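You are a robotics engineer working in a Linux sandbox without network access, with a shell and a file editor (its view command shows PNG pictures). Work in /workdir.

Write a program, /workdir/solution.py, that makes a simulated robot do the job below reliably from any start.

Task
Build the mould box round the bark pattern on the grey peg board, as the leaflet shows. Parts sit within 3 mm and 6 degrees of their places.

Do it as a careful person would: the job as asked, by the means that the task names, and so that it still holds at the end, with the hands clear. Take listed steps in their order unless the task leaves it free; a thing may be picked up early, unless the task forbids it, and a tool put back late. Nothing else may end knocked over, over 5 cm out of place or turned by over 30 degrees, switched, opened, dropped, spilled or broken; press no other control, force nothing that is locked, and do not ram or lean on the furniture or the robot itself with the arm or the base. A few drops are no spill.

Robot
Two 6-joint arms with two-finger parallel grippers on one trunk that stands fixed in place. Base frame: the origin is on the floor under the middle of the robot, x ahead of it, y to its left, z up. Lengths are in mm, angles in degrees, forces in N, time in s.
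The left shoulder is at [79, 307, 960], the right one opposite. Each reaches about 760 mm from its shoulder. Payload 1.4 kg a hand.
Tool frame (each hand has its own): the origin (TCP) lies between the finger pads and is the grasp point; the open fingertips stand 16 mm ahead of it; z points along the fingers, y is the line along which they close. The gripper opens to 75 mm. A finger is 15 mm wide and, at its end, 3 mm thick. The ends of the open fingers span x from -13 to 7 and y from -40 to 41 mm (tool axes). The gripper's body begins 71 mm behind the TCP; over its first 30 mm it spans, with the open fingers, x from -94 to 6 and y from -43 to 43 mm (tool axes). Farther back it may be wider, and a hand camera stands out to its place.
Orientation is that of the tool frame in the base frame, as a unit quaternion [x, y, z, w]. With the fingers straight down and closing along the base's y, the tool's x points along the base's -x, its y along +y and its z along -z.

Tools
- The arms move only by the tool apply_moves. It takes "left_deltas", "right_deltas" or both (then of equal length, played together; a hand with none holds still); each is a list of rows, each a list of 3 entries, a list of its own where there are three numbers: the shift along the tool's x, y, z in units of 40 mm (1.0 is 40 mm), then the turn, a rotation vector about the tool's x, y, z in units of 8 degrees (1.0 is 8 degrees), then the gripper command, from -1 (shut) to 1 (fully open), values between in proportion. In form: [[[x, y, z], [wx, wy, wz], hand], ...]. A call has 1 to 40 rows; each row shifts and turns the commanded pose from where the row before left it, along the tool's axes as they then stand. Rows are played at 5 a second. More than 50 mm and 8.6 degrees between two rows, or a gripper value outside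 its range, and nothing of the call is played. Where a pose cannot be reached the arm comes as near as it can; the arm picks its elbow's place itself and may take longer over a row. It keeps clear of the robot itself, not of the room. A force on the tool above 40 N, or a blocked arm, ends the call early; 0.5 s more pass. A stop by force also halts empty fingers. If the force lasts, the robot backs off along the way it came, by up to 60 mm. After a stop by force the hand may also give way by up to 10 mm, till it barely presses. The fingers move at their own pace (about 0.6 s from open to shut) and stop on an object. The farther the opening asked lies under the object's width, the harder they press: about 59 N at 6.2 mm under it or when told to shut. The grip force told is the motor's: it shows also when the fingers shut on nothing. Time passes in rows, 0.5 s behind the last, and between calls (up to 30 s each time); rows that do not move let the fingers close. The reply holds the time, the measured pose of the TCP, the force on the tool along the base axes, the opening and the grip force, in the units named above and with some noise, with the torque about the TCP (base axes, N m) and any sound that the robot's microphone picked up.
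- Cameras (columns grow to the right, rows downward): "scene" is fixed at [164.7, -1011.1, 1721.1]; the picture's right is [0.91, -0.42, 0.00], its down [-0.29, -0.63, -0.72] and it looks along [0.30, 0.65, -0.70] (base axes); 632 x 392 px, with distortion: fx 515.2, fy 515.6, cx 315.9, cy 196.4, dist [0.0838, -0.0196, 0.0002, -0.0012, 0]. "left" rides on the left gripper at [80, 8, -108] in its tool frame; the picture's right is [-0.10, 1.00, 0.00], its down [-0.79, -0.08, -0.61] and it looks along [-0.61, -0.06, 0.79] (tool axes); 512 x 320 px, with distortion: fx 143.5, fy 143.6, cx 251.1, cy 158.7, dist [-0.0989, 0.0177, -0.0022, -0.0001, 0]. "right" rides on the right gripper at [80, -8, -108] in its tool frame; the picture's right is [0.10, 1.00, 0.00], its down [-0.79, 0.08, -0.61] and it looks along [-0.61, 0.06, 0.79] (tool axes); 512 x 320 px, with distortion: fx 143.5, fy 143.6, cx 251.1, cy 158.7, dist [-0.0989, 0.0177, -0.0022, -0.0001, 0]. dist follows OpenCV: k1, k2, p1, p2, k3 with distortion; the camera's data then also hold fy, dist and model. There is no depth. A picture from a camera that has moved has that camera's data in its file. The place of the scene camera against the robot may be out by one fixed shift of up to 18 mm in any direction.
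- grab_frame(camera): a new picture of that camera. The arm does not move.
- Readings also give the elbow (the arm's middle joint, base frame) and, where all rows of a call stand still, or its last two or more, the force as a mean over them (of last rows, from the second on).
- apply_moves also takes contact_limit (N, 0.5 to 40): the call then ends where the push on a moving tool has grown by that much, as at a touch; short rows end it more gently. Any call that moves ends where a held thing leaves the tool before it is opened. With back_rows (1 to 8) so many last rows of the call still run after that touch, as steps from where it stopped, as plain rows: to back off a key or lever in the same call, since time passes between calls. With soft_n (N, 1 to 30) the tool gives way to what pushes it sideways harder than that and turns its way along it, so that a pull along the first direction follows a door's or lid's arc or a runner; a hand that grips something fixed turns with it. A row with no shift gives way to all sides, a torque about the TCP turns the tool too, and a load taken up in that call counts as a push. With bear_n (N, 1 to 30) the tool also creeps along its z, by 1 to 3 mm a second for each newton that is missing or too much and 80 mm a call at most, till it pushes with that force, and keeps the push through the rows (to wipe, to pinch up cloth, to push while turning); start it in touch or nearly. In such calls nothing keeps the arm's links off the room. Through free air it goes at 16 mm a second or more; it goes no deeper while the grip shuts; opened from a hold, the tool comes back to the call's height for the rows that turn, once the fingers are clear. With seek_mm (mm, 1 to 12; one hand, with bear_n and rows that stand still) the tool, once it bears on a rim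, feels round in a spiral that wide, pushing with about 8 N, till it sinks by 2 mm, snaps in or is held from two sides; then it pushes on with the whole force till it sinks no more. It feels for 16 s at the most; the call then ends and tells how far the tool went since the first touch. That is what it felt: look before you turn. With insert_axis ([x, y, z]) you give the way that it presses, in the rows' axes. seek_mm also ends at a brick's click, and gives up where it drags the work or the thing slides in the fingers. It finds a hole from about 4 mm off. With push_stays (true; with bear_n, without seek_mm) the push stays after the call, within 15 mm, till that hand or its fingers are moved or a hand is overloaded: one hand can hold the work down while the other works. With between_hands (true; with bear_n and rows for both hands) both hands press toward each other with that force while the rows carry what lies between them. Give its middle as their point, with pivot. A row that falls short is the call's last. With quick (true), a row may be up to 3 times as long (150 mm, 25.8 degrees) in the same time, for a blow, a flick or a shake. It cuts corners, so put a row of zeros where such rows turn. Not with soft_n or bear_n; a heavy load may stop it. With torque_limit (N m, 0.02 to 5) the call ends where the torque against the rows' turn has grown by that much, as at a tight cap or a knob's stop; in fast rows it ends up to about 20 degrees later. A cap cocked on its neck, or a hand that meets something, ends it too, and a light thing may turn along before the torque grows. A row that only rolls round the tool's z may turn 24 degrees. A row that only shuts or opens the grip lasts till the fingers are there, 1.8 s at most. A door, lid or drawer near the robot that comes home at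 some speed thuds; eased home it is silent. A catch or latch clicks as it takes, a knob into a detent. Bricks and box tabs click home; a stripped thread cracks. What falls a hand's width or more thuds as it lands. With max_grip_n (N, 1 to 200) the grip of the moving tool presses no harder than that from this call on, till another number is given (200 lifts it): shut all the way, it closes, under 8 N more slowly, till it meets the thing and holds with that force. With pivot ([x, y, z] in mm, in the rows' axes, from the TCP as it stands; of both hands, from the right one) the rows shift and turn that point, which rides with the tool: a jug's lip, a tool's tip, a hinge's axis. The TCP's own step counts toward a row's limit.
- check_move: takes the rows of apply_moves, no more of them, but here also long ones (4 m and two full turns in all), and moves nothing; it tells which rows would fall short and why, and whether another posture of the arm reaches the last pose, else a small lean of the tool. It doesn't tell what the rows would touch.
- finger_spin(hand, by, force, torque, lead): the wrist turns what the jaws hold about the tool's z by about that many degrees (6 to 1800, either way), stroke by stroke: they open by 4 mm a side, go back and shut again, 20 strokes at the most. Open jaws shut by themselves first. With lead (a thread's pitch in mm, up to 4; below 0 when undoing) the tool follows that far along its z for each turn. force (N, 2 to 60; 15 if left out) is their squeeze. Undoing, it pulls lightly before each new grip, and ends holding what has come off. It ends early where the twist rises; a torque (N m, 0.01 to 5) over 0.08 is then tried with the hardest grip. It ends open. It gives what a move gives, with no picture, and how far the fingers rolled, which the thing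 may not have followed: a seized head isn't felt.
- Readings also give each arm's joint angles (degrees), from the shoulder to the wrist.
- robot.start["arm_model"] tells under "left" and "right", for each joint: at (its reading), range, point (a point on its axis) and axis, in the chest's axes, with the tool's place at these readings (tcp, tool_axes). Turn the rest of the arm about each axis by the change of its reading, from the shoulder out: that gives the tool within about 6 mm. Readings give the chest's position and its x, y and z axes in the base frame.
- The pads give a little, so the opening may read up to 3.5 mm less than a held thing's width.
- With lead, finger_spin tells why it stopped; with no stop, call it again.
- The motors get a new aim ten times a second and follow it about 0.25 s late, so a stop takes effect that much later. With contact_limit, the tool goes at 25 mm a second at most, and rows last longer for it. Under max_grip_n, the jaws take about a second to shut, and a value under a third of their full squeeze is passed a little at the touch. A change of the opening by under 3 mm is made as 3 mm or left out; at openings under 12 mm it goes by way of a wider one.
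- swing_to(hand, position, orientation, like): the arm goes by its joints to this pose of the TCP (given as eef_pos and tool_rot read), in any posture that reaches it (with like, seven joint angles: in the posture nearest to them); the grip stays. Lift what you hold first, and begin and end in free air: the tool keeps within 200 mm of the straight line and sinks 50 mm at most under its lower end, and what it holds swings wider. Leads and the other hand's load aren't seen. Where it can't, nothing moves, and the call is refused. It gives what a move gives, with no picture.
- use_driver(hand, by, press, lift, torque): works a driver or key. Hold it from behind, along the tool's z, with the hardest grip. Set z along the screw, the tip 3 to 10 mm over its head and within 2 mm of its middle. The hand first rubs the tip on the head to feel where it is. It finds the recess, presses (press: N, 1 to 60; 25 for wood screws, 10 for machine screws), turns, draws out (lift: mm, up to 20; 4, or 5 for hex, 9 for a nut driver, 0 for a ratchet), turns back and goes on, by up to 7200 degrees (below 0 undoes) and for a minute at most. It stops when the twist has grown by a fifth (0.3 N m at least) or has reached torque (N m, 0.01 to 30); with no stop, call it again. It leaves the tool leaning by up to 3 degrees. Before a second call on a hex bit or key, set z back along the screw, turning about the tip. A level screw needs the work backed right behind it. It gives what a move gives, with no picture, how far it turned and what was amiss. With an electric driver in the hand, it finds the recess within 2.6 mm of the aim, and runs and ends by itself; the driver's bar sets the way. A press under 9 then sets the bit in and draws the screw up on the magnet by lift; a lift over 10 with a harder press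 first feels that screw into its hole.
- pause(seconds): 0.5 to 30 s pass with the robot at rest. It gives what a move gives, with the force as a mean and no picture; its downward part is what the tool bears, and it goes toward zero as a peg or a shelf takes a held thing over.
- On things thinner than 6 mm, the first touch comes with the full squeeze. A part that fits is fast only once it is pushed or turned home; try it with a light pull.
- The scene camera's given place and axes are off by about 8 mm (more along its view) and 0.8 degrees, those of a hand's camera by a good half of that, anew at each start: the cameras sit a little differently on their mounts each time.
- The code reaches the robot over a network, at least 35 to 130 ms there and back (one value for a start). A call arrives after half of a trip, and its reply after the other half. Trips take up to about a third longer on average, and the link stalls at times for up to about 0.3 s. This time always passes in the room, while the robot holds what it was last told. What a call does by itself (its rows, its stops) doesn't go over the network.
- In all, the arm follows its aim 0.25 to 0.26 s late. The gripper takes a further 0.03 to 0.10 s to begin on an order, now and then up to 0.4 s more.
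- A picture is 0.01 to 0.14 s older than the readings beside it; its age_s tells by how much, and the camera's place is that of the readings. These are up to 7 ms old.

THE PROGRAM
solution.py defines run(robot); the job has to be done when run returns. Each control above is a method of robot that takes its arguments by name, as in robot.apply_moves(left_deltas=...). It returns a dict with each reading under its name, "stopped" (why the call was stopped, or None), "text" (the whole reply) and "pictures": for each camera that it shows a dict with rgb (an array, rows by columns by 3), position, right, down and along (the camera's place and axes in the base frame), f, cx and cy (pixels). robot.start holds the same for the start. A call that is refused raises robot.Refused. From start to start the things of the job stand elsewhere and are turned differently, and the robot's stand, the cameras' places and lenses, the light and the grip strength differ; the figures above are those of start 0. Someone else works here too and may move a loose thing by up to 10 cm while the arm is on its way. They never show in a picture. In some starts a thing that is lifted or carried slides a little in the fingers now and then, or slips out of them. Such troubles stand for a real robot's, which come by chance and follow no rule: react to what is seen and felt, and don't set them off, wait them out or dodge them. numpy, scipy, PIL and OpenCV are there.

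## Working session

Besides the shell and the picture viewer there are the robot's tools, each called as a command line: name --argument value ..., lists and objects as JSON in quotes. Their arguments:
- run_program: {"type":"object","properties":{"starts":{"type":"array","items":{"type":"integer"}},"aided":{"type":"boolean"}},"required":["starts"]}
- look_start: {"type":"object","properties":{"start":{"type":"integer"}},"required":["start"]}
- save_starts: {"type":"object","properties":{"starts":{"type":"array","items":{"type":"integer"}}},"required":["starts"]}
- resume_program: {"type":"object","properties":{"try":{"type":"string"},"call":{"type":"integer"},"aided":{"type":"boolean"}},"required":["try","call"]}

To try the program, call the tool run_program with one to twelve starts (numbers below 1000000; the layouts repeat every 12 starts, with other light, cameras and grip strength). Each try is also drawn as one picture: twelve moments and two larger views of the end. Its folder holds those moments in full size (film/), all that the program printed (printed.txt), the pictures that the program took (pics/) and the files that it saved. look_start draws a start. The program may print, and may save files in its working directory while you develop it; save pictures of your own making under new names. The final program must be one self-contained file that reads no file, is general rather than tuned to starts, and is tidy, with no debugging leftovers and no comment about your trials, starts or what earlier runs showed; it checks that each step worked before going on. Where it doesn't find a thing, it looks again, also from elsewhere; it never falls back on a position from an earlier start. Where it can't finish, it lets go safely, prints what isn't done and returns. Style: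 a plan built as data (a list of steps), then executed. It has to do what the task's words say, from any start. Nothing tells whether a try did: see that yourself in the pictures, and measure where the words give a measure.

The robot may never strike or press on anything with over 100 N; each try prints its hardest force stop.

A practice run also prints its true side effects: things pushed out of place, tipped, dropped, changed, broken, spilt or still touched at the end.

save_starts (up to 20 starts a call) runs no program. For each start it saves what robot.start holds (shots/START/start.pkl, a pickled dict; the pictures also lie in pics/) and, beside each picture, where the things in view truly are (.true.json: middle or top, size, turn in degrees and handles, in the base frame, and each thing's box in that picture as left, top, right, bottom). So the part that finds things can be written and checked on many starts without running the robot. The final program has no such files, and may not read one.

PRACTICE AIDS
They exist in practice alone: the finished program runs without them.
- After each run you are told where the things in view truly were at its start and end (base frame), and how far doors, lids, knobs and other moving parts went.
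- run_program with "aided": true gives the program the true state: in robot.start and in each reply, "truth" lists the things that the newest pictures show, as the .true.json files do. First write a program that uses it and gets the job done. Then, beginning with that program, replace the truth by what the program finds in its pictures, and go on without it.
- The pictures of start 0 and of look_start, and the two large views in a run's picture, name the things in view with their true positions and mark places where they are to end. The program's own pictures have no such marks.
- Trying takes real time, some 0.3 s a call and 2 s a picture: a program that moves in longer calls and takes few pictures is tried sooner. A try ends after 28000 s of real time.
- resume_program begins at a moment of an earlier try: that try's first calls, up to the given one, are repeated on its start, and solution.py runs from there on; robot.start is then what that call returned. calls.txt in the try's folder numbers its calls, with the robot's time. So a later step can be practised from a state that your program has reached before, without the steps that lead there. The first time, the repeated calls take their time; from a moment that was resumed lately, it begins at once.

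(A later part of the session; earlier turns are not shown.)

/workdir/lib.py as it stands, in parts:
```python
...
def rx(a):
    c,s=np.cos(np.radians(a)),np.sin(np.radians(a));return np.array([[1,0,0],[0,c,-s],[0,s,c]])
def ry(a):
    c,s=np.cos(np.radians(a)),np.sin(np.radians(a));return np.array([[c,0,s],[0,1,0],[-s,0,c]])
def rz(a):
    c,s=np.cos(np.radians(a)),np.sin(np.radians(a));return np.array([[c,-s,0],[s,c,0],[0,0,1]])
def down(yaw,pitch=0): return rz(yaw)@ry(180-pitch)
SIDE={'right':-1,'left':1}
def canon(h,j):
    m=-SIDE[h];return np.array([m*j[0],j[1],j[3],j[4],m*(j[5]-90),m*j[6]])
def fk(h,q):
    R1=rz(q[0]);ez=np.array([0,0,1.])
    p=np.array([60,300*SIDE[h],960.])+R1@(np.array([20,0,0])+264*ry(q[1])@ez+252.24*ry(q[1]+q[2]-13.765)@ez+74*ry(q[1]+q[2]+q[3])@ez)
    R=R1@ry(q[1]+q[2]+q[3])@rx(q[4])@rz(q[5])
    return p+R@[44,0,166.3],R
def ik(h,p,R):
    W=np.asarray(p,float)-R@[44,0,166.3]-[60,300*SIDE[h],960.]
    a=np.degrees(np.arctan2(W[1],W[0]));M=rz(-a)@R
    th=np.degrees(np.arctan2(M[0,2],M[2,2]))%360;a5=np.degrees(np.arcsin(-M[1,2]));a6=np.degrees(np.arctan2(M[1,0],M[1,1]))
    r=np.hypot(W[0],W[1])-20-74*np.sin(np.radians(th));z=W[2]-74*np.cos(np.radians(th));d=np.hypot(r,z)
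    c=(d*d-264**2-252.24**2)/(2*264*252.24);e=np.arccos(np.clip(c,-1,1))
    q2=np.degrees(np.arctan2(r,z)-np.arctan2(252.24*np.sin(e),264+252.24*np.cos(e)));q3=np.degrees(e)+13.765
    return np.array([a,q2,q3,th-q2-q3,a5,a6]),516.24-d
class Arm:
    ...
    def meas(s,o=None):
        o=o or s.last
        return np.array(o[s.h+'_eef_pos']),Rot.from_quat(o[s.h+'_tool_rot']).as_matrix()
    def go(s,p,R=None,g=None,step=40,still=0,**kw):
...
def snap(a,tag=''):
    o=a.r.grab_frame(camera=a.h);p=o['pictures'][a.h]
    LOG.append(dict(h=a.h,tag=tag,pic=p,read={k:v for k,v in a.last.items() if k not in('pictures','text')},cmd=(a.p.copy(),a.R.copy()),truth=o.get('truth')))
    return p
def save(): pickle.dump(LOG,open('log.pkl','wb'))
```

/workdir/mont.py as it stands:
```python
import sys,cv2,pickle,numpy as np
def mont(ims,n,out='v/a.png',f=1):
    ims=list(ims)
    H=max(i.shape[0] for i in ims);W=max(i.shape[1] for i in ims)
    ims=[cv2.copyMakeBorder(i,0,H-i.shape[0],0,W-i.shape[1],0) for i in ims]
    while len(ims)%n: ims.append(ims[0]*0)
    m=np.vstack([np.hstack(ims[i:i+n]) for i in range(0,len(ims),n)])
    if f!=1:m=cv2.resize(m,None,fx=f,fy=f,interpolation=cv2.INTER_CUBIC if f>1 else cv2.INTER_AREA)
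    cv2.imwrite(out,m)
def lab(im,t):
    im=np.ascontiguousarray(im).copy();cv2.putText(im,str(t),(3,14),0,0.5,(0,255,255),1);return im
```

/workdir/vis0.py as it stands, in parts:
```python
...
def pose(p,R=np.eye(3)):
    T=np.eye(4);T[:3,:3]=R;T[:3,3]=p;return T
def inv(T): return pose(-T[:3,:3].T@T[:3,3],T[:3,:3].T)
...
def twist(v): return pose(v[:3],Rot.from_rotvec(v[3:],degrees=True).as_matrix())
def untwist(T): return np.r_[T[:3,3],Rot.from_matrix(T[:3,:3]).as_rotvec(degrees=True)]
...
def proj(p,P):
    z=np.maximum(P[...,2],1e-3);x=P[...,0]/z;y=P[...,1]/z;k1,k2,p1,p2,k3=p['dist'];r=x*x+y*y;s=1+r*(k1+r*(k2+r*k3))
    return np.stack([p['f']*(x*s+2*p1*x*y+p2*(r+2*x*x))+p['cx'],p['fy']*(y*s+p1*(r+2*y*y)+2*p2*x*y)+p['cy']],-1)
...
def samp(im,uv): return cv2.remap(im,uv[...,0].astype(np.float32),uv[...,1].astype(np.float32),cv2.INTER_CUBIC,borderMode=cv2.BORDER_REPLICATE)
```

```bash
cd /workdir; cat >> vis1.py <<'E'
def mount(h):
    s=SIDE[h];R=np.array([[-0.0975*s,0.9952,0],[-0.7865,-0.077*s,-0.6128],[-0.6098,-0.0597*s,0.7903]]).T;u,_,vt=np.linalg.svd(R)
    return pose([79.85,7.85*s,-107.85],u@vt)@(np.eye(4))
def frames(h,q):
    ez=np.array([0,0,1.]);R1=rz(q[0]);b=np.array([60,300*SIDE[h],960.]);p2=b+R1@[20,0,0];p3=p2+264*R1@ry(q[1])@ez
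    p4=p3+252.24*R1@ry(q[1]+q[2]-13.765)@ez;R4=R1@ry(q[1]+q[2]+q[3]);W=p4+74*R4@ez;R=R4@rx(q[4])@rz(q[5])
    return [b,p2,p3,p4,W,W],[ez,R1[:,1],R1[:,1],R1[:,1],R4[:,0],R[:,2]],W+R@[44,0,166.3],R
def grav(h,q):
    P,A,t,R=frames(h,q)
    M=[(1.3,(P[1]+P[2])/2,2),(1.0,(P[2]+P[3])/2,3),(0.45,P[3],3),(0.45,P[4],4),(0.35,P[4]+R@[0,0,30],5),(0.55,P[4]+R@[8,0,85],6)]
    return np.array([sum(np.cross(c-P[j],[0,0,-9.81e-3*m])@A[j] for m,c,k in M if k>j) for j in range(6)])
E
cat > t.py <<'E'
from fit1 import *
from scipy.optimize import least_squares
out=pickle.load(open('fit1.pkl','rb'))
for s in out:
  for h in SIDE:
    A=[a for a in out[s] if a['l']['h']==h and a['q']>0.85 and np.linalg.cond(a['H'])<1e5]
    for a in A:
        r=a['l']['read'];a['qq']=ik(h,r[h+'_eef_pos'],Rot.from_quat(r[h+'_tool_rot']).as_matrix())[0]*0.5+0.5*canon(h,r[h+'_joint angles'])
        a['g']=grav(h,a['qq']);a['lag']=ik(h,*a['l']['cmd'])[0]-a['qq']
        a['L']=np.linalg.cholesky(np.linalg.inv(np.linalg.inv(a['H'])*0.5**2+np.diag([.3,.3,.3,.08,.08,.08])**2)).T
    sig=np.r_[[2]*6,[4]*3,[.5]*3,.5,.5,.5,.3,[1]*6,[.5]*6,[2]*5]
    def res(x,use,raw=False):
        x=x*use;o=[]
        for a in A:
            q=a['qq']+x[:6]+x[16:22]*a['g']+x[22:28]*np.tanh(a['lag']/0.2)
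            T=pose(*fk(h,q))@mount(h)@twist(x[6:12]);B=a['B']@twist(np.r_[x[12:15],0,0,x[15]])
            e=untwist(inv(T)@B@inv(a['T']));o.append(e if raw else a['L']@e)
        return np.array(o) if raw else np.r_[np.concatenate(o),x/sig]
    for name,k in(('off',16),('grav',22),('lash',28)):
        use=np.arange(len(sig))<k
        f=least_squares(res,np.zeros(len(sig)),args=(use,),loss='soft_l1',max_nfev=12);x=f.x*use;e=res(x,use,True)
        print(s,h,name,len(A),'cost %.0f'%f.cost,1.48*np.median(abs(e),0))
        if k>16: print('     off',x[:6],'mount',x[6:12],'B',x[12:16],'\n     g',x[16:22],'lash',x[22:28])
E
time python3 t.py
```

```text
7 right off 38 cost 186 [1.02 1.09 0.65 0.18 0.24 0.15]
7 right grav 38 cost 175 [0.96 1.12 0.54 0.25 0.26 0.12]
     off [-0.47 -1.    0.2  -0.61 -1.09  0.4 ] mount [-0.16 -2.42 10.91 -0.28  0.08  0.  ] B [-0.51  0.74  1.34  0.15] 
     g [-0.    0.06  0.09  0.76  0.88  0.65] lash [-0. -0. -0.  0. -0.  0.]
7 right lash 38 cost 241 [2.17 2.31 0.66 0.24 0.26 0.28]
     off [-0.51  0.64 -0.36 -0.67 -1.09  0.35] mount [-0.14  1.79  4.41 -0.4  -0.02  0.27] B [ 0.17 -0.27  0.41 -0.03] 
     g [-0.    0.03  0.08 -0.1  -0.73  0.12] lash [-0.24 -0.02 -0.04 -0.01 -0.11 -0.03]
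7 left off 48 cost 305 [1.16 2.19 0.99 0.2  0.24 0.17]
7 left grav 48 cost 477 [3.41 1.85 1.78 0.61 0.28 0.32]
     off [ 0.38 -2.28 -0.43 -2.39  0.95 -1.08] mount [-0.76 -2.7  -3.89  0.29 -0.44 -0.09] B [1.1  1.73 0.52 0.03] 
     g [0.   0.08 0.52 0.26 0.98 0.  ] lash [-0.  0.  0.  0. -0.  0.]
7 left lash 48 cost 374 [1.14 2.28 1.11 0.29 0.31 0.38]
     off [ 0.3  -1.37 -0.54 -1.45  0.74 -1.38] mount [-1.11 -4.6  -6.89 -0.28 -0.49 -0.03] B [1.93 3.13 1.37 0.21] 
     g [-0.    0.1   0.23  0.26  1.5   0.1 ] lash [-0.14 -0.1   0.07  0.14  0.07 -0.04]
3 right off 50 cost 277 [1.15 1.13 0.91 0.19 0.16 0.22]
3 right grav 50 cost 224 [1.34 1.19 0.64 0.22 0.17 0.17]
     off [ 0.32  0.58 -1.66  2.08  1.38 -1.44] mount [-1.08  0.57 -1.55 -0.02  0.21  0.21] B [ 0.02 -6.68  0.22 -0.28] 
     g [ 0.    0.01  0.23  0.69 -0.49  0.19] lash [-0.  0. -0.  0. -0. -0.]
3 right lash 50 cost 137 [1.21 1.14 0.47 0.18 0.12 0.1 ]
     off [ 0.2   1.07 -2.02  2.09  1.4  -1.65] mount [-1.22  0.71 -2.96 -0.06  0.16  0.38] B [ 0.89 -5.71  0.02 -0.38] 
     g [-0.   -0.    0.24  0.55 -0.47  0.03] lash [-0.2  -0.06 -0.02 -0.02 -0.05 -0.03]
3 left off 40 cost 215 [0.94 1.04 0.76 0.18 0.11 0.13]
3 left grav 40 cost 277 [2.45 1.51 1.44 0.25 0.33 0.45]
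     off [-0.71 -1.51 -0.46 -0.47 -2.36 -0.7 ] mount [-0.89 -2.37 -4.95 -0.31 -0.18  0.83] B [ 0.74  0.82 -0.03  0.13] 
     g [-0.    0.08  0.19  1.    1.59  0.06] lash [-0. -0.  0.  0.  0.  0.]
3 left lash 40 cost 256 [2.79 1.81 2.06 0.26 0.27 0.54]
     off [-0.76 -1.51 -0.45 -0.59 -2.39 -0.84] mount [-0.98 -2.36 -4.73 -0.3  -0.21  0.88] B [ 0.61  0.69 -0.03  0.21] 
     g [-0.    0.07  0.23  0.94  1.74  0.07] lash [-0.09  0.01  0.06  0.05 -0.   -0.08]
19 right off 45 cost 198 [1.67 1.1  1.03 0.19 0.2  0.16]
19 right grav 45 cost 177 [1.43 1.13 0.83 0.25 0.19 0.13]
     off [-0.5  -1.    0.7  -1.01 -1.14 -0.81] mount [ 1.58  4.74 -4.26 -0.6   0.08 -0.08] B [-0.25  0.68  0.59  0.55] 
     g [-0.    0.06  0.07  0.39  0.72  1.72] lash [ 0. -0.  0.  0. -0. -0.]
19 right lash 45 cost 125 [1.29 0.77 0.73 0.22 0.18 0.13]
     off [-0.5  -0.7   0.71 -0.9  -1.08 -0.64] mount [ 1.35  5.22 -5.35 -0.63  0.07 -0.08] B [-0.26  0.76  0.69  0.42] 
     g [-0.    0.06  0.02  0.35  1.01  1.25] lash [-0.16 -0.05 -0.01 -0.02  0.03 -0.03]
19 left off 44 cost 237 [1.22 2.42 0.76 0.21 0.18 0.18]
19 left grav 44 cost 198 [0.9  1.85 0.75 0.19 0.18 0.17]
     off [ 0.57 -0.28 -1.64 -1.13  0.81 -0.4 ] mount [-3.57 -1.07  0.45 -0.09 -0.06  0.2 ] B [1.82 7.58 1.14 0.38] 
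     g [-0.    0.03  0.27  0.43  0.29  0.67] lash [ 0.  0.  0.  0.  0. -0.]
19 left lash 44 cost 196 [0.98 2.17 1.02 0.2  0.21 0.2 ]
     off [ 0.44  0.15 -1.63 -1.13  0.87 -0.79] mount [-3.02 -1.02  0.09 -0.11 -0.21  0.53] B [2.81 7.32 1.05 0.32] 
     g [-0.    0.    0.25  0.45  0.43  0.42] lash [-0.11 -0.01 -0.01 -0.   -0.04 -0.01]
real	0m37.745s
user	0m50.121s
sys	0m0.117s
```

```bash
cd /workdir; cat > t.py <<'E'
from fit1 import *
out=pickle.load(open('fit1.pkl','rb'))
G=[];LG=[];HH=[]
for s in out:
  for h in SIDE:
    A=[a for a in out[s] if a['l']['h']==h and a['q']>0.85 and np.linalg.cond(a['H'])<1e5]
    for a in A:
        r=a['l']['read'];a['qq']=ik(h,r[h+'_eef_pos'],Rot.from_quat(r[h+'_tool_rot']).as_matrix())[0]*0.5+0.5*canon(h,r[h+'_joint angles'])
        a['g']=grav(h,a['qq']);a['lag']=ik(h,*a['l']['cmd'])[0]-a['qq'];G.append(a['g']);LG.append(a['lag'])
        a['L']=np.linalg.cholesky(np.linalg.inv(np.linalg.inv(a['H'])*0.5**2+np.diag([.2,.2,.2,.05,.05,.05])**2)).T
    print(s,h,'|lag| pct',np.percentile(abs(np.array([a['lag'] for a in A])),[50,90],axis=0).ravel())
    sig=np.r_[[2]*6,[4]*3,[.5]*3,.5,.5,.5,.3,[.5]*6,[.3]*6,[.3]*6]
    def res(x):
        o=[];c=[]
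        for a in A:
            q=a['qq']+x[:6]+x[16:22]*a['g']+x[22:28]*np.tanh(a['lag']/0.2)+x[28:34]*np.tanh(a['g']/0.05)
            T=pose(*fk(h,q))@mount(h)@twist(x[6:12]);B=a['B']@twist(np.r_[x[12:15],0,0,x[15]])
            E=inv(T)@B@inv(a['T']);o.append(a['L']@untwist(E));c.append((inv(T)@B)[:3,3]-a['T'][:3,3])
        return np.array(o),np.array(c)
    for name,k in(('off',16),('grav',22),('lash',28),('step',34)):
        x=np.zeros(34)
        for it in range(6):
            r,c=res(x);w=np.repeat(1/(1+(r**2).sum(1)/(12 if it else 1e4)),6);r=r.ravel()
            if it<2:J=np.array([(res(x+e*1e-3)[0].ravel()-r)/1e-3 for e in np.eye(34)[:k]]).T
            x[:k]-=np.linalg.solve(J.T@(w[:,None]*J)+np.diag(1/sig[:k]**2),J.T@(w*r)+x[:k]/sig[:k]**2)
        r,c=res(x)
        print('  ',name,len(A),'chi2 med %.1f'%np.median((r**2).sum(1)),'board err',1.48*np.median(abs(c),0))
    print('     off',x[:6],'mount',x[6:12],'B',x[12:16],'\n     g',x[16:22],'lash',x[22:28],'step',x[28:])
print(np.percentile(G,[5,50,95],axis=0))
E
time python3 t.py
```

```text
7 right |lag| pct [0.29 0.73 0.58 0.41 0.5  0.41 0.47 1.11 1.02 1.02 0.91 0.64]
   off 38 chi2 med 25.6 board err [0.96 0.62 0.62]
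   grav 38 chi2 med 17.9 board err [0.89 0.68 0.46]
   lash 38 chi2 med 12.4 board err [0.42 0.53 0.5 ]
   step 38 chi2 med 10.5 board err [0.45 0.43 0.43]
     off [-0.49 -0.64  0.51 -0.83 -1.04  0.34] mount [-0.45 -1.94 10.01 -0.35  0.09  0.11] B [-0.5   0.6   0.5   0.15] 
     g [0.   0.05 0.02 0.44 0.72 0.04] lash [-0.16 -0.04  0.01  0.01 -0.03  0.  ] step [ 0.   -0.01  0.01  0.23  0.08  0.29]
7 left |lag| pct [0.27 0.63 0.54 0.28 0.43 0.34 0.41 1.04 1.09 0.81 0.57 0.55]
   off 48 chi2 med 40.5 board err [1.03 1.12 0.59]
   grav 48 chi2 med 30.3 board err [0.86 0.83 0.56]
   lash 48 chi2 med 23.1 board err [0.57 0.76 0.62]
   step 48 chi2 med 20.7 board err [0.77 0.59 0.55]
     off [ 0.32 -1.04 -0.8  -1.47  0.95 -0.9 ] mount [-1.96 -3.73 -6.98 -0.16 -0.18 -0.14] B [1.7  2.69 1.64 0.02] 
     g [ 0.    0.07  0.28 -0.02  0.02  0.01] lash [-0.15  0.    0.01  0.01 -0.03 -0.03] step [ 0.   -0.02 -0.02  0.1   0.1   0.09]
3 right |lag| pct [0.26 0.63 0.52 0.37 0.49 0.36 0.48 1.19 1.25 0.84 0.75 0.67]
   off 50 chi2 med 41.7 board err [1.82 1.24 0.67]
   grav 50 chi2 med 16.7 board err [1.   0.53 0.61]
   lash 50 chi2 med 8.6 board err [0.59 0.4  0.45]
   step 50 chi2 med 8.6 board err [0.54 0.35 0.48]
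     off [ 0.04  2.   -1.92  2.07  1.34 -1.35] mount [-1.16  1.27 -3.1   0.01  0.2   0.1 ] B [ 1.02 -3.   -0.35 -0.62] 
     g [ 0.   -0.05  0.13  0.38 -0.76 -0.  ] lash [-0.19 -0.06 -0.01 -0.02 -0.06 -0.02] step [ 0.    0.04 -0.04  0.1  -0.06 -0.01]
3 left |lag| pct [0.26 0.74 0.56 0.41 0.39 0.39 0.44 1.28 1.23 0.91 0.69 0.55]
   off 40 chi2 med 20.4 board err [0.96 1.01 1.03]
   grav 40 chi2 med 14.4 board err [0.72 0.92 0.81]
   lash 40 chi2 med 5.9 board err [0.56 0.45 0.62]
   step 40 chi2 med 5.2 board err [0.47 0.5  0.57]
     off [-0.54  0.42 -0.8  -0.04 -2.08  0.21] mount [ -3.57  -0.22 -10.44  -0.64   0.31   0.4 ] B [-0.6  -0.62 -0.04  0.04] 
     g [ 0.   -0.01  0.15  0.27  0.13  0.04] lash [-0.15 -0.03  0.01 -0.01  0.04 -0.05] step [ 0.    0.01 -0.02  0.14  0.15  0.27]
19 right |lag| pct [0.2  0.69 0.61 0.56 0.51 0.39 0.51 1.16 1.31 1.03 0.71 0.7 ]
   off 45 chi2 med 17.6 board err [1.07 0.78 0.73]
   grav 45 chi2 med 13.7 board err [1.11 0.57 0.73]
   lash 45 chi2 med 9.1 board err [0.6 0.4 0.4]
   step 45 chi2 med 8.3 board err [0.48 0.47 0.36]
     off [-0.51 -0.65  0.91 -0.91 -1.12 -0.62] mount [ 1.69  5.02 -5.46 -0.64  0.03 -0.1 ] B [-0.22  0.45  0.57  0.36] 
     g [ 0.    0.05 -0.02  0.24  0.4   0.04] lash [-0.16 -0.05 -0.01 -0.02  0.02 -0.01] step [ 0.   -0.01  0.02  0.08  0.11  0.28]
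19 left |lag| pct [0.24 0.71 0.64 0.45 0.32 0.39 0.43 1.13 1.13 1.1  0.54 0.59]
   off 44 chi2 med 29.4 board err [0.91 1.34 1.17]
   grav 44 chi2 med 21.9 board err [0.68 1.12 1.1 ]
   lash 44 chi2 med 23.0 board err [0.64 0.83 0.99]
   step 44 chi2 med 23.1 board err [0.61 0.9  1.05]
     off [ 0.31 -1.48  0.13 -1.34  0.94 -0.56] mount [-4.09 -1.74 -1.07 -0.19  0.14  0.24] B [1.56 2.46 1.   0.4 ] 
     g [0.   0.09 0.13 0.2  0.3  0.03] lash [-0.1  -0.   -0.   -0.01  0.02 -0.01] step [ 0.   -0.03  0.    0.08  0.15  0.24]
[[ 0.    7.32  5.53 -0.09 -0.28 -0.01]
 [ 0.   11.15  5.86  0.33 -0.05  0.  ]
 [ 0.   13.15  6.32  0.88  0.19  0.01]]
real	0m8.687s
user	0m8.798s
sys	0m0.088s
```

```bash
cd /workdir; cat > e1.py <<'E'
def run(robot):
    a=Arm(robot,'right');b=Arm(robot,'left');a.verbose=b.verbose=False
    b.go([280,400,1030],down(0,15))
    for arm,p,yaw in ((a,[480,-380,900],0),(b,[400,150,930],-20)):
        arm.go(p,down(yaw,0))
        for g in (1,0.4,-0.2,-0.75,-1,1):
            arm.go(p,g=g,still=4);snap(arm,'fing')
    # the right hand seen by the left camera
    b.go([330,120,930],down(-75,45));a.go([380,-110,930],down(0,0),still=2)
    for yaw in (0,-45,-90,45,90):
        a.go([380,-110,930],down(yaw,0),still=2);b.last=a.last;snap(b,'hand')
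    b.go([280,400,1030],down(0,15))
    a.verbose=True
    a.go([400,-330,900],down(0,10),g=-1)
    def show(t,o):
        a.last=o;p,R=a.meas();print(t,p,canon('right',o['right_joint angles']),o['right_force'],o['right_torque'],o['stopped'],o['clock'],[l for l in o['text'].split('\n') if ':' not in l or l.split(':')[0] not in o])
    q=Rot.from_matrix(down(0,10)).as_quat()
    show('swing same',robot.swing_to(hand='right',position=[400,-330,900],orientation=list(q)))
    show('swing',robot.swing_to(hand='right',position=[440,-420,900],orientation=list(q)));a.p=np.array([440,-420,900.])
    a.go([440,-420,790]);a.go([440,-420,780],still=3)
    z=lambda d,n=1:[[list(a.R.T@[0,0,d/40]),[0,0,0],-1]]*n
    for lim in (3,6):
        show('touch',robot.apply_moves(right_deltas=z(-2,25),contact_limit=lim))
        show('still',robot.apply_moves(right_deltas=z(0,3)))
        for k in range(3): show('down3',robot.apply_moves(right_deltas=z(-3)+z(0,3)))
        for k in range(5): show('up4',robot.apply_moves(right_deltas=z(4)+z(0,3)))
        show('up15',robot.apply_moves(right_deltas=z(15)+z(0,3)))
    show('bear',robot.apply_moves(right_deltas=z(0,20),bear_n=5))
    show('still',robot.apply_moves(right_deltas=z(0,3)))
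    show('up60',robot.apply_moves(right_deltas=z(30,2)+z(0,3)))
    print(robot.check_move(right_deltas=z(30,2))['text'])
    save()
E
cat lib.py e1.py > solution.py
```

```text
(no output)
```

run_program --starts '[2]'

```text
start 2: the program ran to its end; ended at 98 s after 71 calls; force stops 0; side effects: none; picture: runs/008_start2/film.png
truly, at the start (base frame, mm): peg board middle [523.0, 39.0, 762.0], turned 176.0 degrees; corner post middle [565.0, -116.0, 773.0], turned 34.0 degrees; corner post middle [438.0, -215.0, 773.0], turned 77.0 degrees; corner post middle [432.0, -270.0, 773.0], turned 6.0 degrees; corner post middle [686.0, -115.0, 773.0], turned -30.0 degrees; long mould wall middle [628.0, 363.0, 777.0], turned -24.0 degrees; notched mould wall middle [607.0, 317.0, 777.0], turned -24.0 degrees; long mould wall middle [586.0, 272.0, 777.0], turned -24.0 degrees; notched mould wall middle [566.0, 226.0, 777.0], turned -24.0 degrees; bark pattern middle [401.0, 202.0, 749.0], turned -30.0 degrees; wooden bridge middle [354.0, -262.0, 750.0], turned 67.0 degrees; sprue pin middle [693.0, -214.0, 774.0], turned 131.0 degrees; vent pin middle [550.0, -252.0, 779.0], turned -79.0 degrees; silicone beaker middle [416.0, 640.0, 918.0], turned -90.0 degrees; small slotted disc middle [436.0, -515.0, 752.0], turned -73.0 degrees; large slotted disc middle [441.0, -645.0, 752.0], turned -90.0 degrees
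truly, at the end (base frame, mm): peg board middle [523.0, 39.0, 762.0], turned 176.0 degrees; corner post middle [565.0, -116.0, 773.0], turned 34.0 degrees; corner post middle [438.0, -215.0, 773.0], turned 77.0 degrees; corner post middle [432.0, -270.0, 773.0], turned 6.0 degrees; corner post middle [686.0, -115.0, 773.0], turned -30.0 degrees; long mould wall middle [628.0, 363.0, 777.0], turned -24.0 degrees; notched mould wall middle [607.0, 317.0, 777.0], turned -24.0 degrees; long mould wall middle [586.0, 272.0, 777.0], turned -24.0 degrees; notched mould wall middle [566.0, 226.0, 777.0], turned -24.0 degrees; bark pattern middle [401.0, 202.0, 749.0], turned -30.0 degrees; wooden bridge middle [354.0, -262.0, 750.0], turned 67.0 degrees; sprue pin middle [693.0, -214.0, 774.0], turned 131.0 degrees; vent pin middle [550.0, -252.0, 779.0], turned -79.0 degrees; spacer tube middle [528.0, -440.0, 750.0], turned -90.0 degrees; small slotted disc middle [436.0, -515.0, 752.0], turned -73.0 degrees; spacer tube middle [528.0, -495.0, 750.0], turned -90.0 degrees
] [-0.02, 0.05, 0.02] None 61.2 []
down3 [ 444.5 -422.5  782.2] [-16.8  39.5  97.2  32.4  -2.3 -16.6] [0.3, 0.3, 2.3] [-0.03, 0.04, -0.01] None 62.6 []
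up4 [ 444.4 -422.3  782.2] [-16.8  39.5  97.2  32.5  -2.3 -16.5] [0.6, 0.8, 0.2] [-0.05, -0.01, -0.02] None 64.0 []
up4 [ 442.1 -421.9  782.2] [-16.8  39.5  97.2  33.   -2.3 -16.5] [-0.6, 0.0, -1.2] [-0.01, -0.01, -0.01] None 65.4 []
up4 [ 439.3 -421.   782.3] [-16.8  39.5  97.2  33.8  -2.3 -16.5] [0.8, 0.3, -1.4] [-0.04, -0.01, 0.03] None 66.8 []
up4 [ 437.7 -420.3  784. ] [-16.8  39.3  97.   34.5  -2.3 -16.5] [-1.4, 0.4, -2.2] [0.0, -0.03, -0.01] None 68.2 []
up4 [ 438.3 -420.5  788.4] [-16.8  38.8  96.7  35.2  -2.3 -16.5] [-0.7, 1.1, -2.4] [-0.03, -0.05, -0.01] None 69.6 []
up15 [ 438.3 -420.3  804.1] [-16.8  37.1  95.6  38.   -2.3 -16.5] [0.1, 0.7, -2.6] [-0.05, -0.03, -0.03] None 71.0 []
touch [ 446.8 -422.9  766.5] [-16.8  41.8  97.3  30.   -2.3 -16.6] [0.8, -0.8, 1.9] [0.03, 0.04, 0.0] None 76.6 []
still [ 446.7 -422.9  766.5] [-16.8  41.8  97.3  30.   -2.3 -16.6] [0.8, 0.9, 1.4] [-0.01, 0.09, 0.01] None 77.8 []
down3 [ 446.7 -423.4  763.7] [-16.9  42.2  97.3  29.6  -2.3 -16.6] [0.0, 0.2, 2.2] [0.01, 0.05, 0.03] None 79.2 []
down3 [ 447.  -423.3  760.7] [-16.8  42.7  97.3  29.2  -2.3 -16.6] [0.0, 0.8, 1.9] [-0.01, 0.03, -0.01] None 80.7 []
down3 [ 446.8 -423.2  757.6] [-16.8  43.   97.6  28.6  -2.3 -16.6] [1.3, 0.0, 1.7] [0.03, 0.03, -0.01] None 82.1 []
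up4 [ 446.8 -422.9  757.5] [-16.8  43.   97.6  28.6  -2.3 -16.6] [0.4, 0.7, 0.1] [0.04, -0.03, 0.01] None 83.5 []
up4 [ 445.3 -422.8  757.4] [-16.8  43.   97.6  28.9  -2.3 -16.6] [2.3, -0.4, -1.7] [-0.02, -0.07, -0.02] None 84.9 []
up4 [ 442.1 -421.4  757.7] [-16.8  43.   97.6  29.7  -2.3 -16.6] [2.2, -1.0, -2.3] [0.0, -0.05, 0.01] None 86.3 []
up4 [ 441.3 -421.1  760.6] [-16.8  42.6  97.6  30.3  -2.3 -16.5] [1.8, 0.0, -1.7] [0.0, -0.02, 0.03] None 87.7 []
up4 [ 441.2 -421.3  765.1] [-16.8  41.9  97.6  30.9  -2.3 -16.5] [1.3, -0.1, -1.8] [0.01, -0.06, 0.01] None 89.1 []
up15 [ 439.4 -420.6  778.3] [-16.8  40.2  97.   33.6  -2.3 -16.5] [0.6, 0.6, -1.8] [-0.01, -0.08, 0.0] None 90.5 []
bear [ 447.1 -422.5  753.3] [-16.7  44.5  95.8  30.1  -2.2 -16.5] [-8.1, 2.2, 7.8] [-0.02, -0.14, 0.08] None 95.1 []
still [ 447.1 -422.5  753.4] [-16.7  44.5  95.8  30.1  -2.2 -16.5] [-7.4, 1.2, 8.9] [0.01, -0.16, 0.03] None 96.3 []
up60 [ 447.1 -422.1  792.1] [-16.7  40.1  93.6  36.9  -2.2 -16.4] [0.2, -0.1, -2.1] [-0.03, -0.05, 0.01] None 97.9 []
every row is in reach
```

```bash
cd /workdir; d=$(ls -d runs/*|tail -1); head -12 $d/printed.txt | cut -c1-260;  python3 -c "
from mont import *
L=pickle.load(open('$d/log.pkl','rb'))
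g=lambda im:(255*(im/255)**0.6).astype(np.uint8)
mont([lab(g(l['pic']['rgb'][:,60:450,::-1]),i) for i,l in enumerate(L) if i in (0,1,2,3,4,12,13,14,15,16)],5)"
```

```text
cmd [ 400. -330.  900.] err [-0.8  0.9 -1.3] rot [-0.28  0.48  0.55] dq [ 0.34  0.3  -0.15  0.31  0.24 -0.34]  [7.3, -1.5, 0.6] 51.7
swing same [ 399.2 -329.5  898.7] [ -4.5  18.  101.5  51.1  -0.5  -5. ] [0.4, 1.1, -0.6] [0.0, 0.0, 0.03] None 52.5 []
swing [ 437.9 -418.2  901.7] [-16.6  29.1  84.8  56.4  -2.4 -16.3] [-9.8, 2.9, -2.3] [-0.09, -0.05, -0.05] None 53.5 []
cmd [ 440. -420.  790.] err [ 3.1 -1.6  7.3] rot [-0.67 -0.55 -0.17] dq [ 0.12 -0.76 -0.5   0.53  0.6   0.18]  [-0.4, 0.9, 1.7] 54.7
cmd [ 440. -420.  780.] err [ 2.1 -1.2  5.7] rot [-0.67 -0.44 -0.17] dq [ 0.12 -0.73 -0.2   0.31  0.6   0.08]  [1.4, 0.3, 1.2] 56.1
touch [ 442.  -421.9  784.2] [-16.8  39.3  97.   33.5  -2.3 -16.5] [0.7, 0.5, 0.5] [0.0, -0.04, 0.0] stopped in row 2 (right hand): the force on the tool changed by as much as was asked; the commanded pose now lies on the row's line, as far along as the tool g
still [ 442.  -421.9  784.2] [-16.8  39.3  97.   33.5  -2.3 -16.5] [-0.5, -0.2, -0.1] [0.0, -0.03, -0.05] None 58.4 []
down3 [ 442.5 -421.7  784.2] [-16.8  39.3  97.   33.4  -2.3 -16.5] [1.6, -0.2, 0.1] [-0.01, 0.07, 0.03] None 59.8 []
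down3 [ 443.8 -422.2  784.1] [-16.8  39.3  97.   33.   -2.3 -16.5] [0.1, 0.4, 1.7] [-0.02, 0.05, 0.02] None 61.2 []
down3 [ 444.5 -422.5  782.2] [-16.8  39.5  97.2  32.4  -2.3 -16.6] [0.3, 0.3, 2.3] [-0.03, 0.04, -0.01] None 62.6 []
up4 [ 444.4 -422.3  782.2] [-16.8  39.5  97.2  32.5  -2.3 -16.5] [0.6, 0.8, 0.2] [-0.05, -0.01, -0.02] None 64.0 []
up4 [ 442.1 -421.9  782.2] [-16.8  39.5  97.2  33.   -2.3 -16.5] [-0.6, 0.0, -1.2] [-0.01, -0.01, -0.01] None 65.4 []
```

View /workdir/v/a.png

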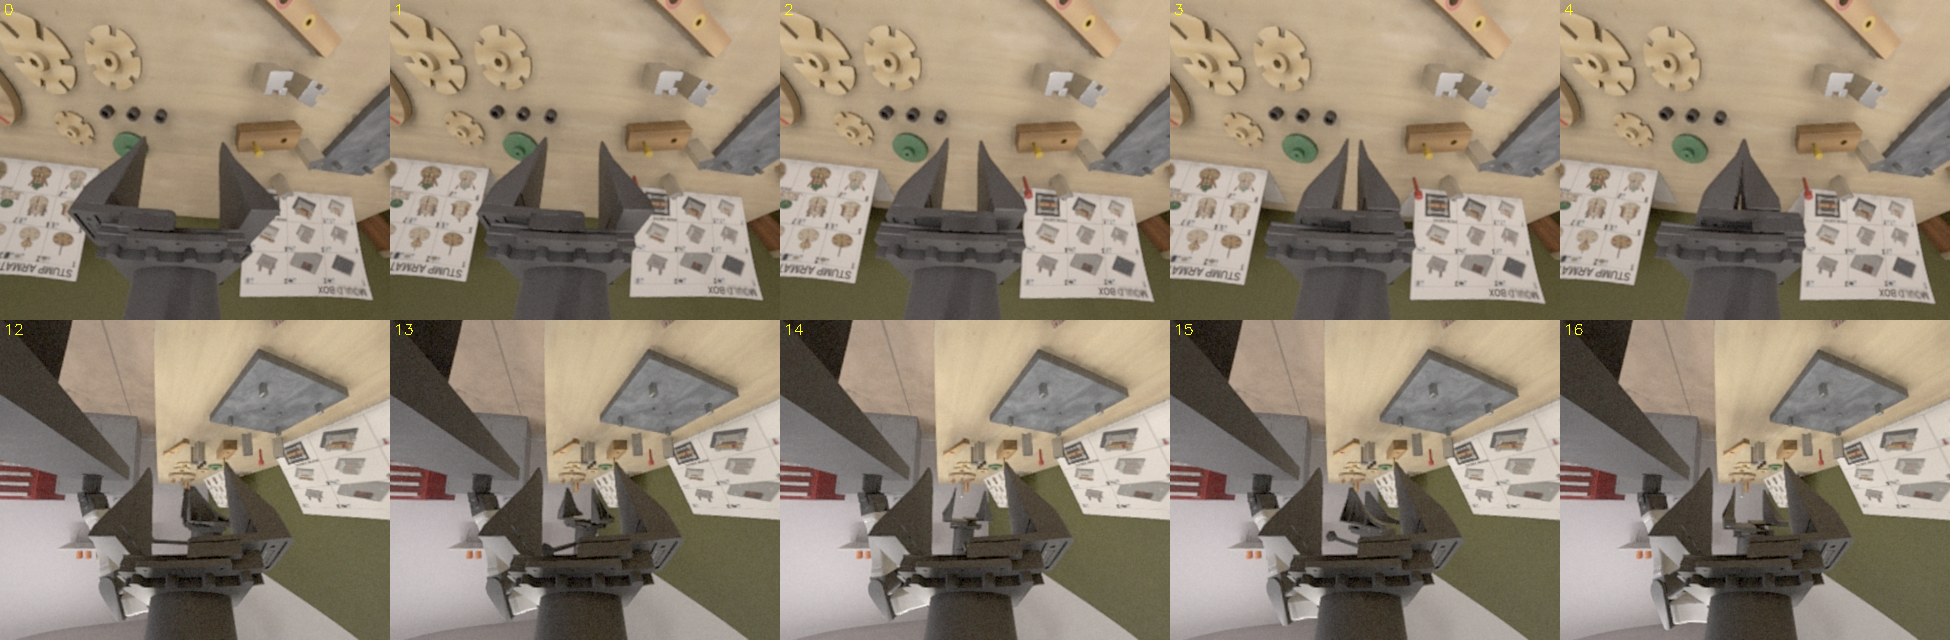

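```bash
cd /workdir; cat > t.py <<'E'
from vis1 import *
for s in (7,3,19):
  L=pickle.load(open(f'runs/007_start{s}/log.pkl','rb'))
  for h in SIDE:
    T=[];G=[];Q=[]
    for l in L:
        if l['h']!=h: continue
        r=l['read'];q=canon(h,r[h+'_joint angles']);P,A,t,R=frames(h,q)
        T.append([np.cross(A[j],t-P[j])@r[h+'_force']/1000+A[j]@r[h+'_torque'] for j in range(6)])
        G.append(ik(h,*l['cmd'])[0]-q);Q.append(grav(h,q))
    T=np.array(T);G=np.array(G);Q=np.array(Q);o=[]
    for j in range(6):
        X=np.c_[G[:,j],np.ones(len(G))];c=np.linalg.lstsq(X,T[:,j],rcond=None)[0];o.append([-c[0]*57.3,c[1]/c[0],(X@c-T[:,j]).std()/abs(c[0]),np.median(abs(T[:,j]))])
    print(s,h,*['%s %s'%(n,v) for n,v in zip(('kp','off','sd','fric'),np.array(o).T)])
    if s==3 and h=='right': print(np.c_[G,-T/np.array(o)[:,0]*57.3][:16])
E
python3 t.py;  grep -h "^touch" runs/008_start2/printed.txt | head -1 | cut -c100-600
```

```text
7 right kp [ 56.73 -32.3  116.29 -81.18  -0.64   9.83] off [ 0.09  0.46 -0.32  0.39  0.04  0.26] sd [ 0.48  1.47  0.53  0.76 14.12  0.81] fric [0.38 0.87 1.63 1.17 0.11 0.11]
7 left kp [ 47.89 -24.28  91.76 -65.89  -1.06  12.01] off [-0.    0.71 -0.35  0.32 -0.7  -0.02] sd [0.51 1.83 0.76 0.98 8.11 0.79] fric [0.34 0.62 1.48 0.97 0.09 0.09]
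3 right kp [ 60.99 -27.56  89.16 -66.7   -4.92  16.48] off [ 0.04  0.41 -0.56  0.46  0.4   0.3 ] sd [0.32 1.52 0.85 1.02 1.83 0.66] fric [0.36 0.65 1.53 1.16 0.12 0.13]
[[-0.27  0.5  -0.26  0.18 -0.48 -0.15 -0.58  1.19 -1.18  1.12 -0.97 -0.92]
 [ 0.24  0.53 -0.47  0.2   0.4   0.38  1.27  0.82 -1.4   1.45  4.42 -0.07]
 [-0.66 -1.12  0.93 -0.01 -0.55  0.03 -0.38 -0.4   0.62 -0.67 -1.26  0.18]
 [ 0.01  0.02  0.6  -0.39 -0.73 -0.46  0.21 -1.36  0.37 -0.11  1.9  -0.06]
 [ 0.05 -0.81  0.42  0.02  0.1   0.27  0.28 -0.36  0.5  -0.42  0.16  0.23]
 [-0.25  1.33 -1.32  0.89 -0.4  -0.74 -1.07  1.46 -1.24  1.24 -3.31 -0.75]
 [-0.25  0.75 -1.    0.55 -0.5  -0.44 -0.51  1.74 -1.1   1.   -0.69 -0.66]
 [-0.25  0.83  0.38 -0.21 -0.5  -0.44 -0.21  0.06 -0.77  1.   -1.32 -0.43]
 [ 0.3   0.87  0.01 -0.23 -0.22  0.03  0.34 -1.52  0.24  0.07  0.62 -0.01]
 [-0.45  0.53  0.38  0.19 -0.5  -0.54 -0.47  0.17 -0.45  0.53 -1.64 -0.44]
 [ 0.24 -0.61  0.24 -0.19  0.19  0.33  0.44 -1.19  1.   -0.86  2.08  0.27]
 [ 0.22  0.54 -0.34  0.29 -0.72  0.38 -0.08  3.27 -1.64  1.76  2.89  1.43]
 [-0.2  -0.73  0.49 -0.52  0.15  0.35 -0.03 -1.75  1.31 -1.28 -1.59 -0.71]
 [-0.35 -0.87  0.9   0.11 -0.72 -0.52 -0.15 -0.74  0.85 -0.79 -2.14 -0.1 ]
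 [ 0.15  0.74 -0.9   0.54  0.    0.27 -0.03  2.58 -1.51  1.57  1.5   1.28]
 [ 0.34  0.47  0.79 -0.53  0.53  0.34  0.16 -1.04  0.13  0.09  0.12  0.17]]
3 left kp [ 53.37 -29.81  96.17 -86.9   -6.72   8.45] off [ 0.05  0.6   0.1  -0.03 -0.3   0.19] sd [0.64 1.5  0.79 0.83 1.56 1.2 ] fric [0.38 0.88 1.84 1.43 0.13 0.09]
19 right kp [ 63.89 -23.83  83.13 -65.05  -5.2   11.24] off [ 0.12  0.53 -0.14  0.21  0.19  0.2 ] sd [0.44 2.02 0.93 1.01 1.61 0.72] fric [0.4  0.66 1.61 1.14 0.07 0.11]
19 left kp [ 40.72 -39.45  87.16 -59.55  -2.12  12.63] off [ 0.05  0.48 -0.31  0.36 -0.76 -0.09] sd [0.54 1.18 0.92 1.3  3.87 0.76] fric [0.27 0.82 1.64 1.29 0.12 0.08]
] stopped in row 2 (right hand): the force on the tool changed by as much as was asked; the commanded pose now lies on the row's line, as far along as the tool got 57.2 []
```

```bash
cd /workdir; cat > t.py <<'E'
from vis1 import *
for s in (7,3,19):
  L=pickle.load(open(f'runs/007_start{s}/log.pkl','rb'))
  for h in SIDE:
    D=[]
    for l in L:
        if l['h']!=h: continue
        r=l['read'];q=canon(h,r[h+'_joint angles']);P,A,t,R=frames(h,q)
        Jv=np.array([np.cross(A[j],t-P[j]) for j in range(6)])/1000;Jw=np.array(A)
        D.append((Jv,Jw,np.radians(ik(h,*l['cmd'])[0]-q),np.array(r[h+'_force']),np.array(r[h+'_torque'])))
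    for name,f in (('pinv',lambda Jv,Jw:np.linalg.pinv(Jv)),('3',lambda Jv,Jw:np.c_[np.linalg.inv(Jv[:3]),np.zeros((3,3))]),('full',lambda Jv,Jw:np.linalg.inv(np.c_[Jv,Jw])[:3])):
        X=np.vstack([-f(Jv,Jw)*g for Jv,Jw,g,F,T in D]);Y=np.concatenate([d[3] for d in D])
        c=np.linalg.lstsq(X,Y,rcond=None)[0];print(s,h,name,c,(X@c-Y).reshape(-1,3).std(0))
    X=np.vstack([-np.linalg.inv(np.c_[Jv,Jw])[3:]*g for Jv,Jw,g,F,T in D]);Y=np.concatenate([d[4] for d in D])
    c=np.linalg.lstsq(X,Y,rcond=None)[0];print('   torque',c,(X@c-Y).reshape(-1,3).std(0),Y.std())
  if s==3:break
E
python3 t.py
```

```text
7 right pinv [ 48.58  37.35 236.28  84.3   17.06 143.01] [2.58 2.58 1.28]
7 right 3 [44.48 19.89 59.46  0.    0.    0.  ] [2.52 2.57 2.29]
7 right full [ 34.29  46.16  27.19  -8.   -12.81  13.09] [2.14 2.11 1.31]
   torque [-9.18 -0.43  0.58  1.31  5.7   3.63] [0.03 0.04 0.03] 0.056934309125127314
7 left pinv [ 27.36  31.3  161.16  60.85 -51.09 269.7 ] [3.24 2.34 1.47]
7 left 3 [46.88 26.22 40.55  0.    0.    0.  ] [3.2  2.37 2.13]
7 left full [ 47.92  46.68  14.23 -13.45  24.48   1.52] [3.02 2.21 1.32]
   torque [-0.96  0.42 -0.53  1.92  6.75  4.8 ] [0.03 0.04 0.03] 0.05277293077158234
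3 right pinv [ 52.74  34.5  133.54  76.81  50.37 537.59] [3.69 2.37 1.58]
3 right 3 [57.94 29.95 21.37  0.    0.    0.  ] [3.61 2.38 2.25]
3 right full [ 58.23  64.16  -5.25  13.29 -25.61   5.24] [3.15 1.88 1.53]
   torque [-0.83  1.12 -1.4   3.09  3.33  3.28] [0.03 0.04 0.04] 0.05345502782713708
3 left pinv [  42.87   60.29  226.72   85.07  -79.17 -156.78] [3.06 2.74 1.73]
3 left 3 [52.54 35.78 40.54  0.    0.    0.  ] [2.95 2.91 2.56]
3 left full [ 50.86  54.57  -0.45   9.96 -25.12   8.79] [2.84 2.64 1.3 ]
   torque [-3.66  0.89 -0.67  1.7   5.6   3.94] [0.04 0.05 0.03] 0.05920450433314457
```

```bash
cd /workdir; cat > t.py <<'E'
from vis1 import *
from mont import *
L=pickle.load(open('runs/008_start2/log.pkl','rb'))
phi=np.arange(28,72,0.25);t=np.arange(-1,1,0.005)
ims=[]
for h,ls in (('right',L[:4]),('left',L[6:10])):
    M=mount(h);E=[];W=[]
    for l in ls:
        D=np.stack(np.broadcast_arrays(-np.sin(np.radians(phi))[:,None],t[None],np.cos(np.radians(phi))[:,None]),-1)@M[:3,:3]
        im=samp(l['pic']['rgb'].astype(np.float32),proj(l['pic'],D));g=cv2.GaussianBlur(im[...,0],(0,0),1);w=l['read'][h+'_gripper_width'];W.append(w)
        ims.append(np.clip(im[...,::-1]*1.3,0,255).astype(np.uint8));e=[]
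        for i in range(len(phi)):
            dark=g[i]<95;mid=np.searchsorted(t,-M[1,3]/125);row=[]
            for sg in(-1,1):
                k=mid
                while 3<k<len(t)-4 and not dark[k]:k+=sg
                k2=k
                while 3<k2<len(t)-4 and dark[k2]:k2+=sg
                for kk,s2 in((k,-sg),(k2,sg)):
                    d=s2*np.gradient(g[i]);a=max(kk-5,1);j=min(a+np.argmax(d[a:kk+6]),len(t)-2)
                    row.append(t[j]+0.005*0.5*(d[j-1]-d[j+1])/(d[j-1]-2*d[j]+d[j+1]-1e-9))
            e.append(row)
        E.append(e)
    E=np.array(E);W=np.array(W);print(h,W)
    for i in range(8,130,8):
        o=[]
        for a,b,n in((0,2,3),(1,3,4)):
            c=np.polyfit(W[:n],(E[:n,i,b]-E[:n,i,a]),1);rho=1/c[0]
            o+=[M[0,3]-rho*np.sin(np.radians(phi[i])),M[2,3]+rho*np.cos(np.radians(phi[i])),c[1]*rho/2,-np.mean(E[:n,i,a]+E[:n,i,b])*rho/2,np.std(np.polyval(c,W[:n])-(E[:n,i,b]-E[:n,i,a]))*rho]
        print(phi[i],np.array(o))
mont(ims,4)
E
python3 t.py
```

```text
right [75.  53.  29.9  9.9]
30.0 [    7.11    18.15     0.43     0.18     0.13  1959.66 -3363.77 -1079.54  -114.34  -882.89]
32.0 [  1.62  17.35   0.51   0.24   0.01  32.84 -32.62  -3.43   0.82   3.25]
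34.0 [ -7.34  21.41   1.25  -0.11   0.45  36.01 -42.85  -1.69   2.71   5.55]
36.0 [-11.63  18.06   1.37  -0.11   0.63  33.27 -43.73  -0.68   1.79   5.53]
38.0 [-11.85   9.53   0.6    0.     0.15  29.16 -42.97   1.18   0.16   5.62]
40.0 [-14.7    4.83   0.54   0.11   0.13  26.65 -44.45   3.08  -1.01   6.48]
42.0 [-17.9    0.72   0.59   0.05   0.09  25.77 -47.79   3.96  -2.44   4.97]
44.0 [-21.05  -3.36   0.85   0.01   0.04  27.42 -53.56   4.88  -3.01   5.63]
46.0 [-24.68  -6.9    1.07  -0.1    0.02  28.4  -58.17   5.57  -2.88   5.71]
48.0 [-28.42 -10.37   1.4   -0.04   0.02  29.03 -62.1    6.44  -3.12   6.06]
50.0 [-30.35 -15.38   1.28  -0.13   0.04  36.99 -71.89   5.57  -4.51   7.74]
52.0 [-35.62 -17.63   1.91  -0.18   0.1   34.25 -72.22   7.03  -4.46   7.88]
54.0 [-37.75 -22.41   1.87  -0.23   0.03  30.92 -72.3    7.49  -3.53   6.38]
56.0 [-40.81 -26.46   1.99  -0.22   0.09  31.53 -75.26   7.85  -4.41   7.72]
58.0 [-78.28  -9.04 -15.46 -15.87  18.97 -38.97 -33.61  48.12   8.95  32.68]
60.0 [ 718.1  -476.34  -25.83   44.6   -15.25  -74.75  -18.59   82.04    8.62   10.98]
left [75.  53.  29.9  9.9]
30.0 [-30842.53  53451.28   -575.59   3245.       12.26    648.73  -1093.19   -232.9    -250.86   -115.66]
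32.0 [-115287.94  184519.21   -2222.3     9024.68     252.03    -158.87     274.19      39.13      65.62      59.9 ]
34.0 [-4540.77  6742.5    109.89   451.42    13.33  1111.96 -1638.02  -390.86  -373.65  -311.9 ]
36.0 [  720.86  -990.12   -35.39   -65.94   -14.56  1287.74 -1770.37  -574.5   -532.56   -66.48]
38.0 [ -407.42   515.82   -31.66    42.75     1.35  1278.95 -1642.63  -533.79  -471.64   -63.53]
40.0 [ 788.52 -952.41  -17.36  -73.4   -15.25 -269.01  307.9   111.04  112.04   40.09]
42.0 [ 2174.18 -2433.84   -65.73  -204.16    -6.98 -1303.06  1428.02   536.83   445.25    92.11]
44.0 [-113.98   92.87  -23.76   15.88    0.35 -399.99  389.04  173.37  144.45   24.59]
46.0 [-13553.4   13057.63    191.63   1242.7     543.28    -96.44     62.39     55.55     54.21     13.03]
48.0 [ 8635.23 -7811.15   147.71  -591.57   -14.96  -161.98   109.89    86.36    72.52    25.48]
50.0 [ 855.98 -759.1   -17.01  -71.54  -27.11 -464.55  348.96  215.02  178.06   58.95]
52.0 [-104.63   36.28   13.03   15.82    6.55 -115.72   44.95   80.36   21.22   31.02]
54.0 [-39.68 -21.01   1.72  13.     0.1    4.19 -52.88  24.91  13.81   1.45]
56.0 [-42.43 -25.37   1.72  12.99   0.05   4.12 -56.77  24.86  13.38   0.26]
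58.0 [ -80.9    -7.4     7.8    14.56    3.   -136.67   27.45   93.11   21.26   35.62]
60.0 [-196.53   51.72   -8.36   11.91   13.64  491.72 -345.64 -149.56  -40.    -89.3 ]
```

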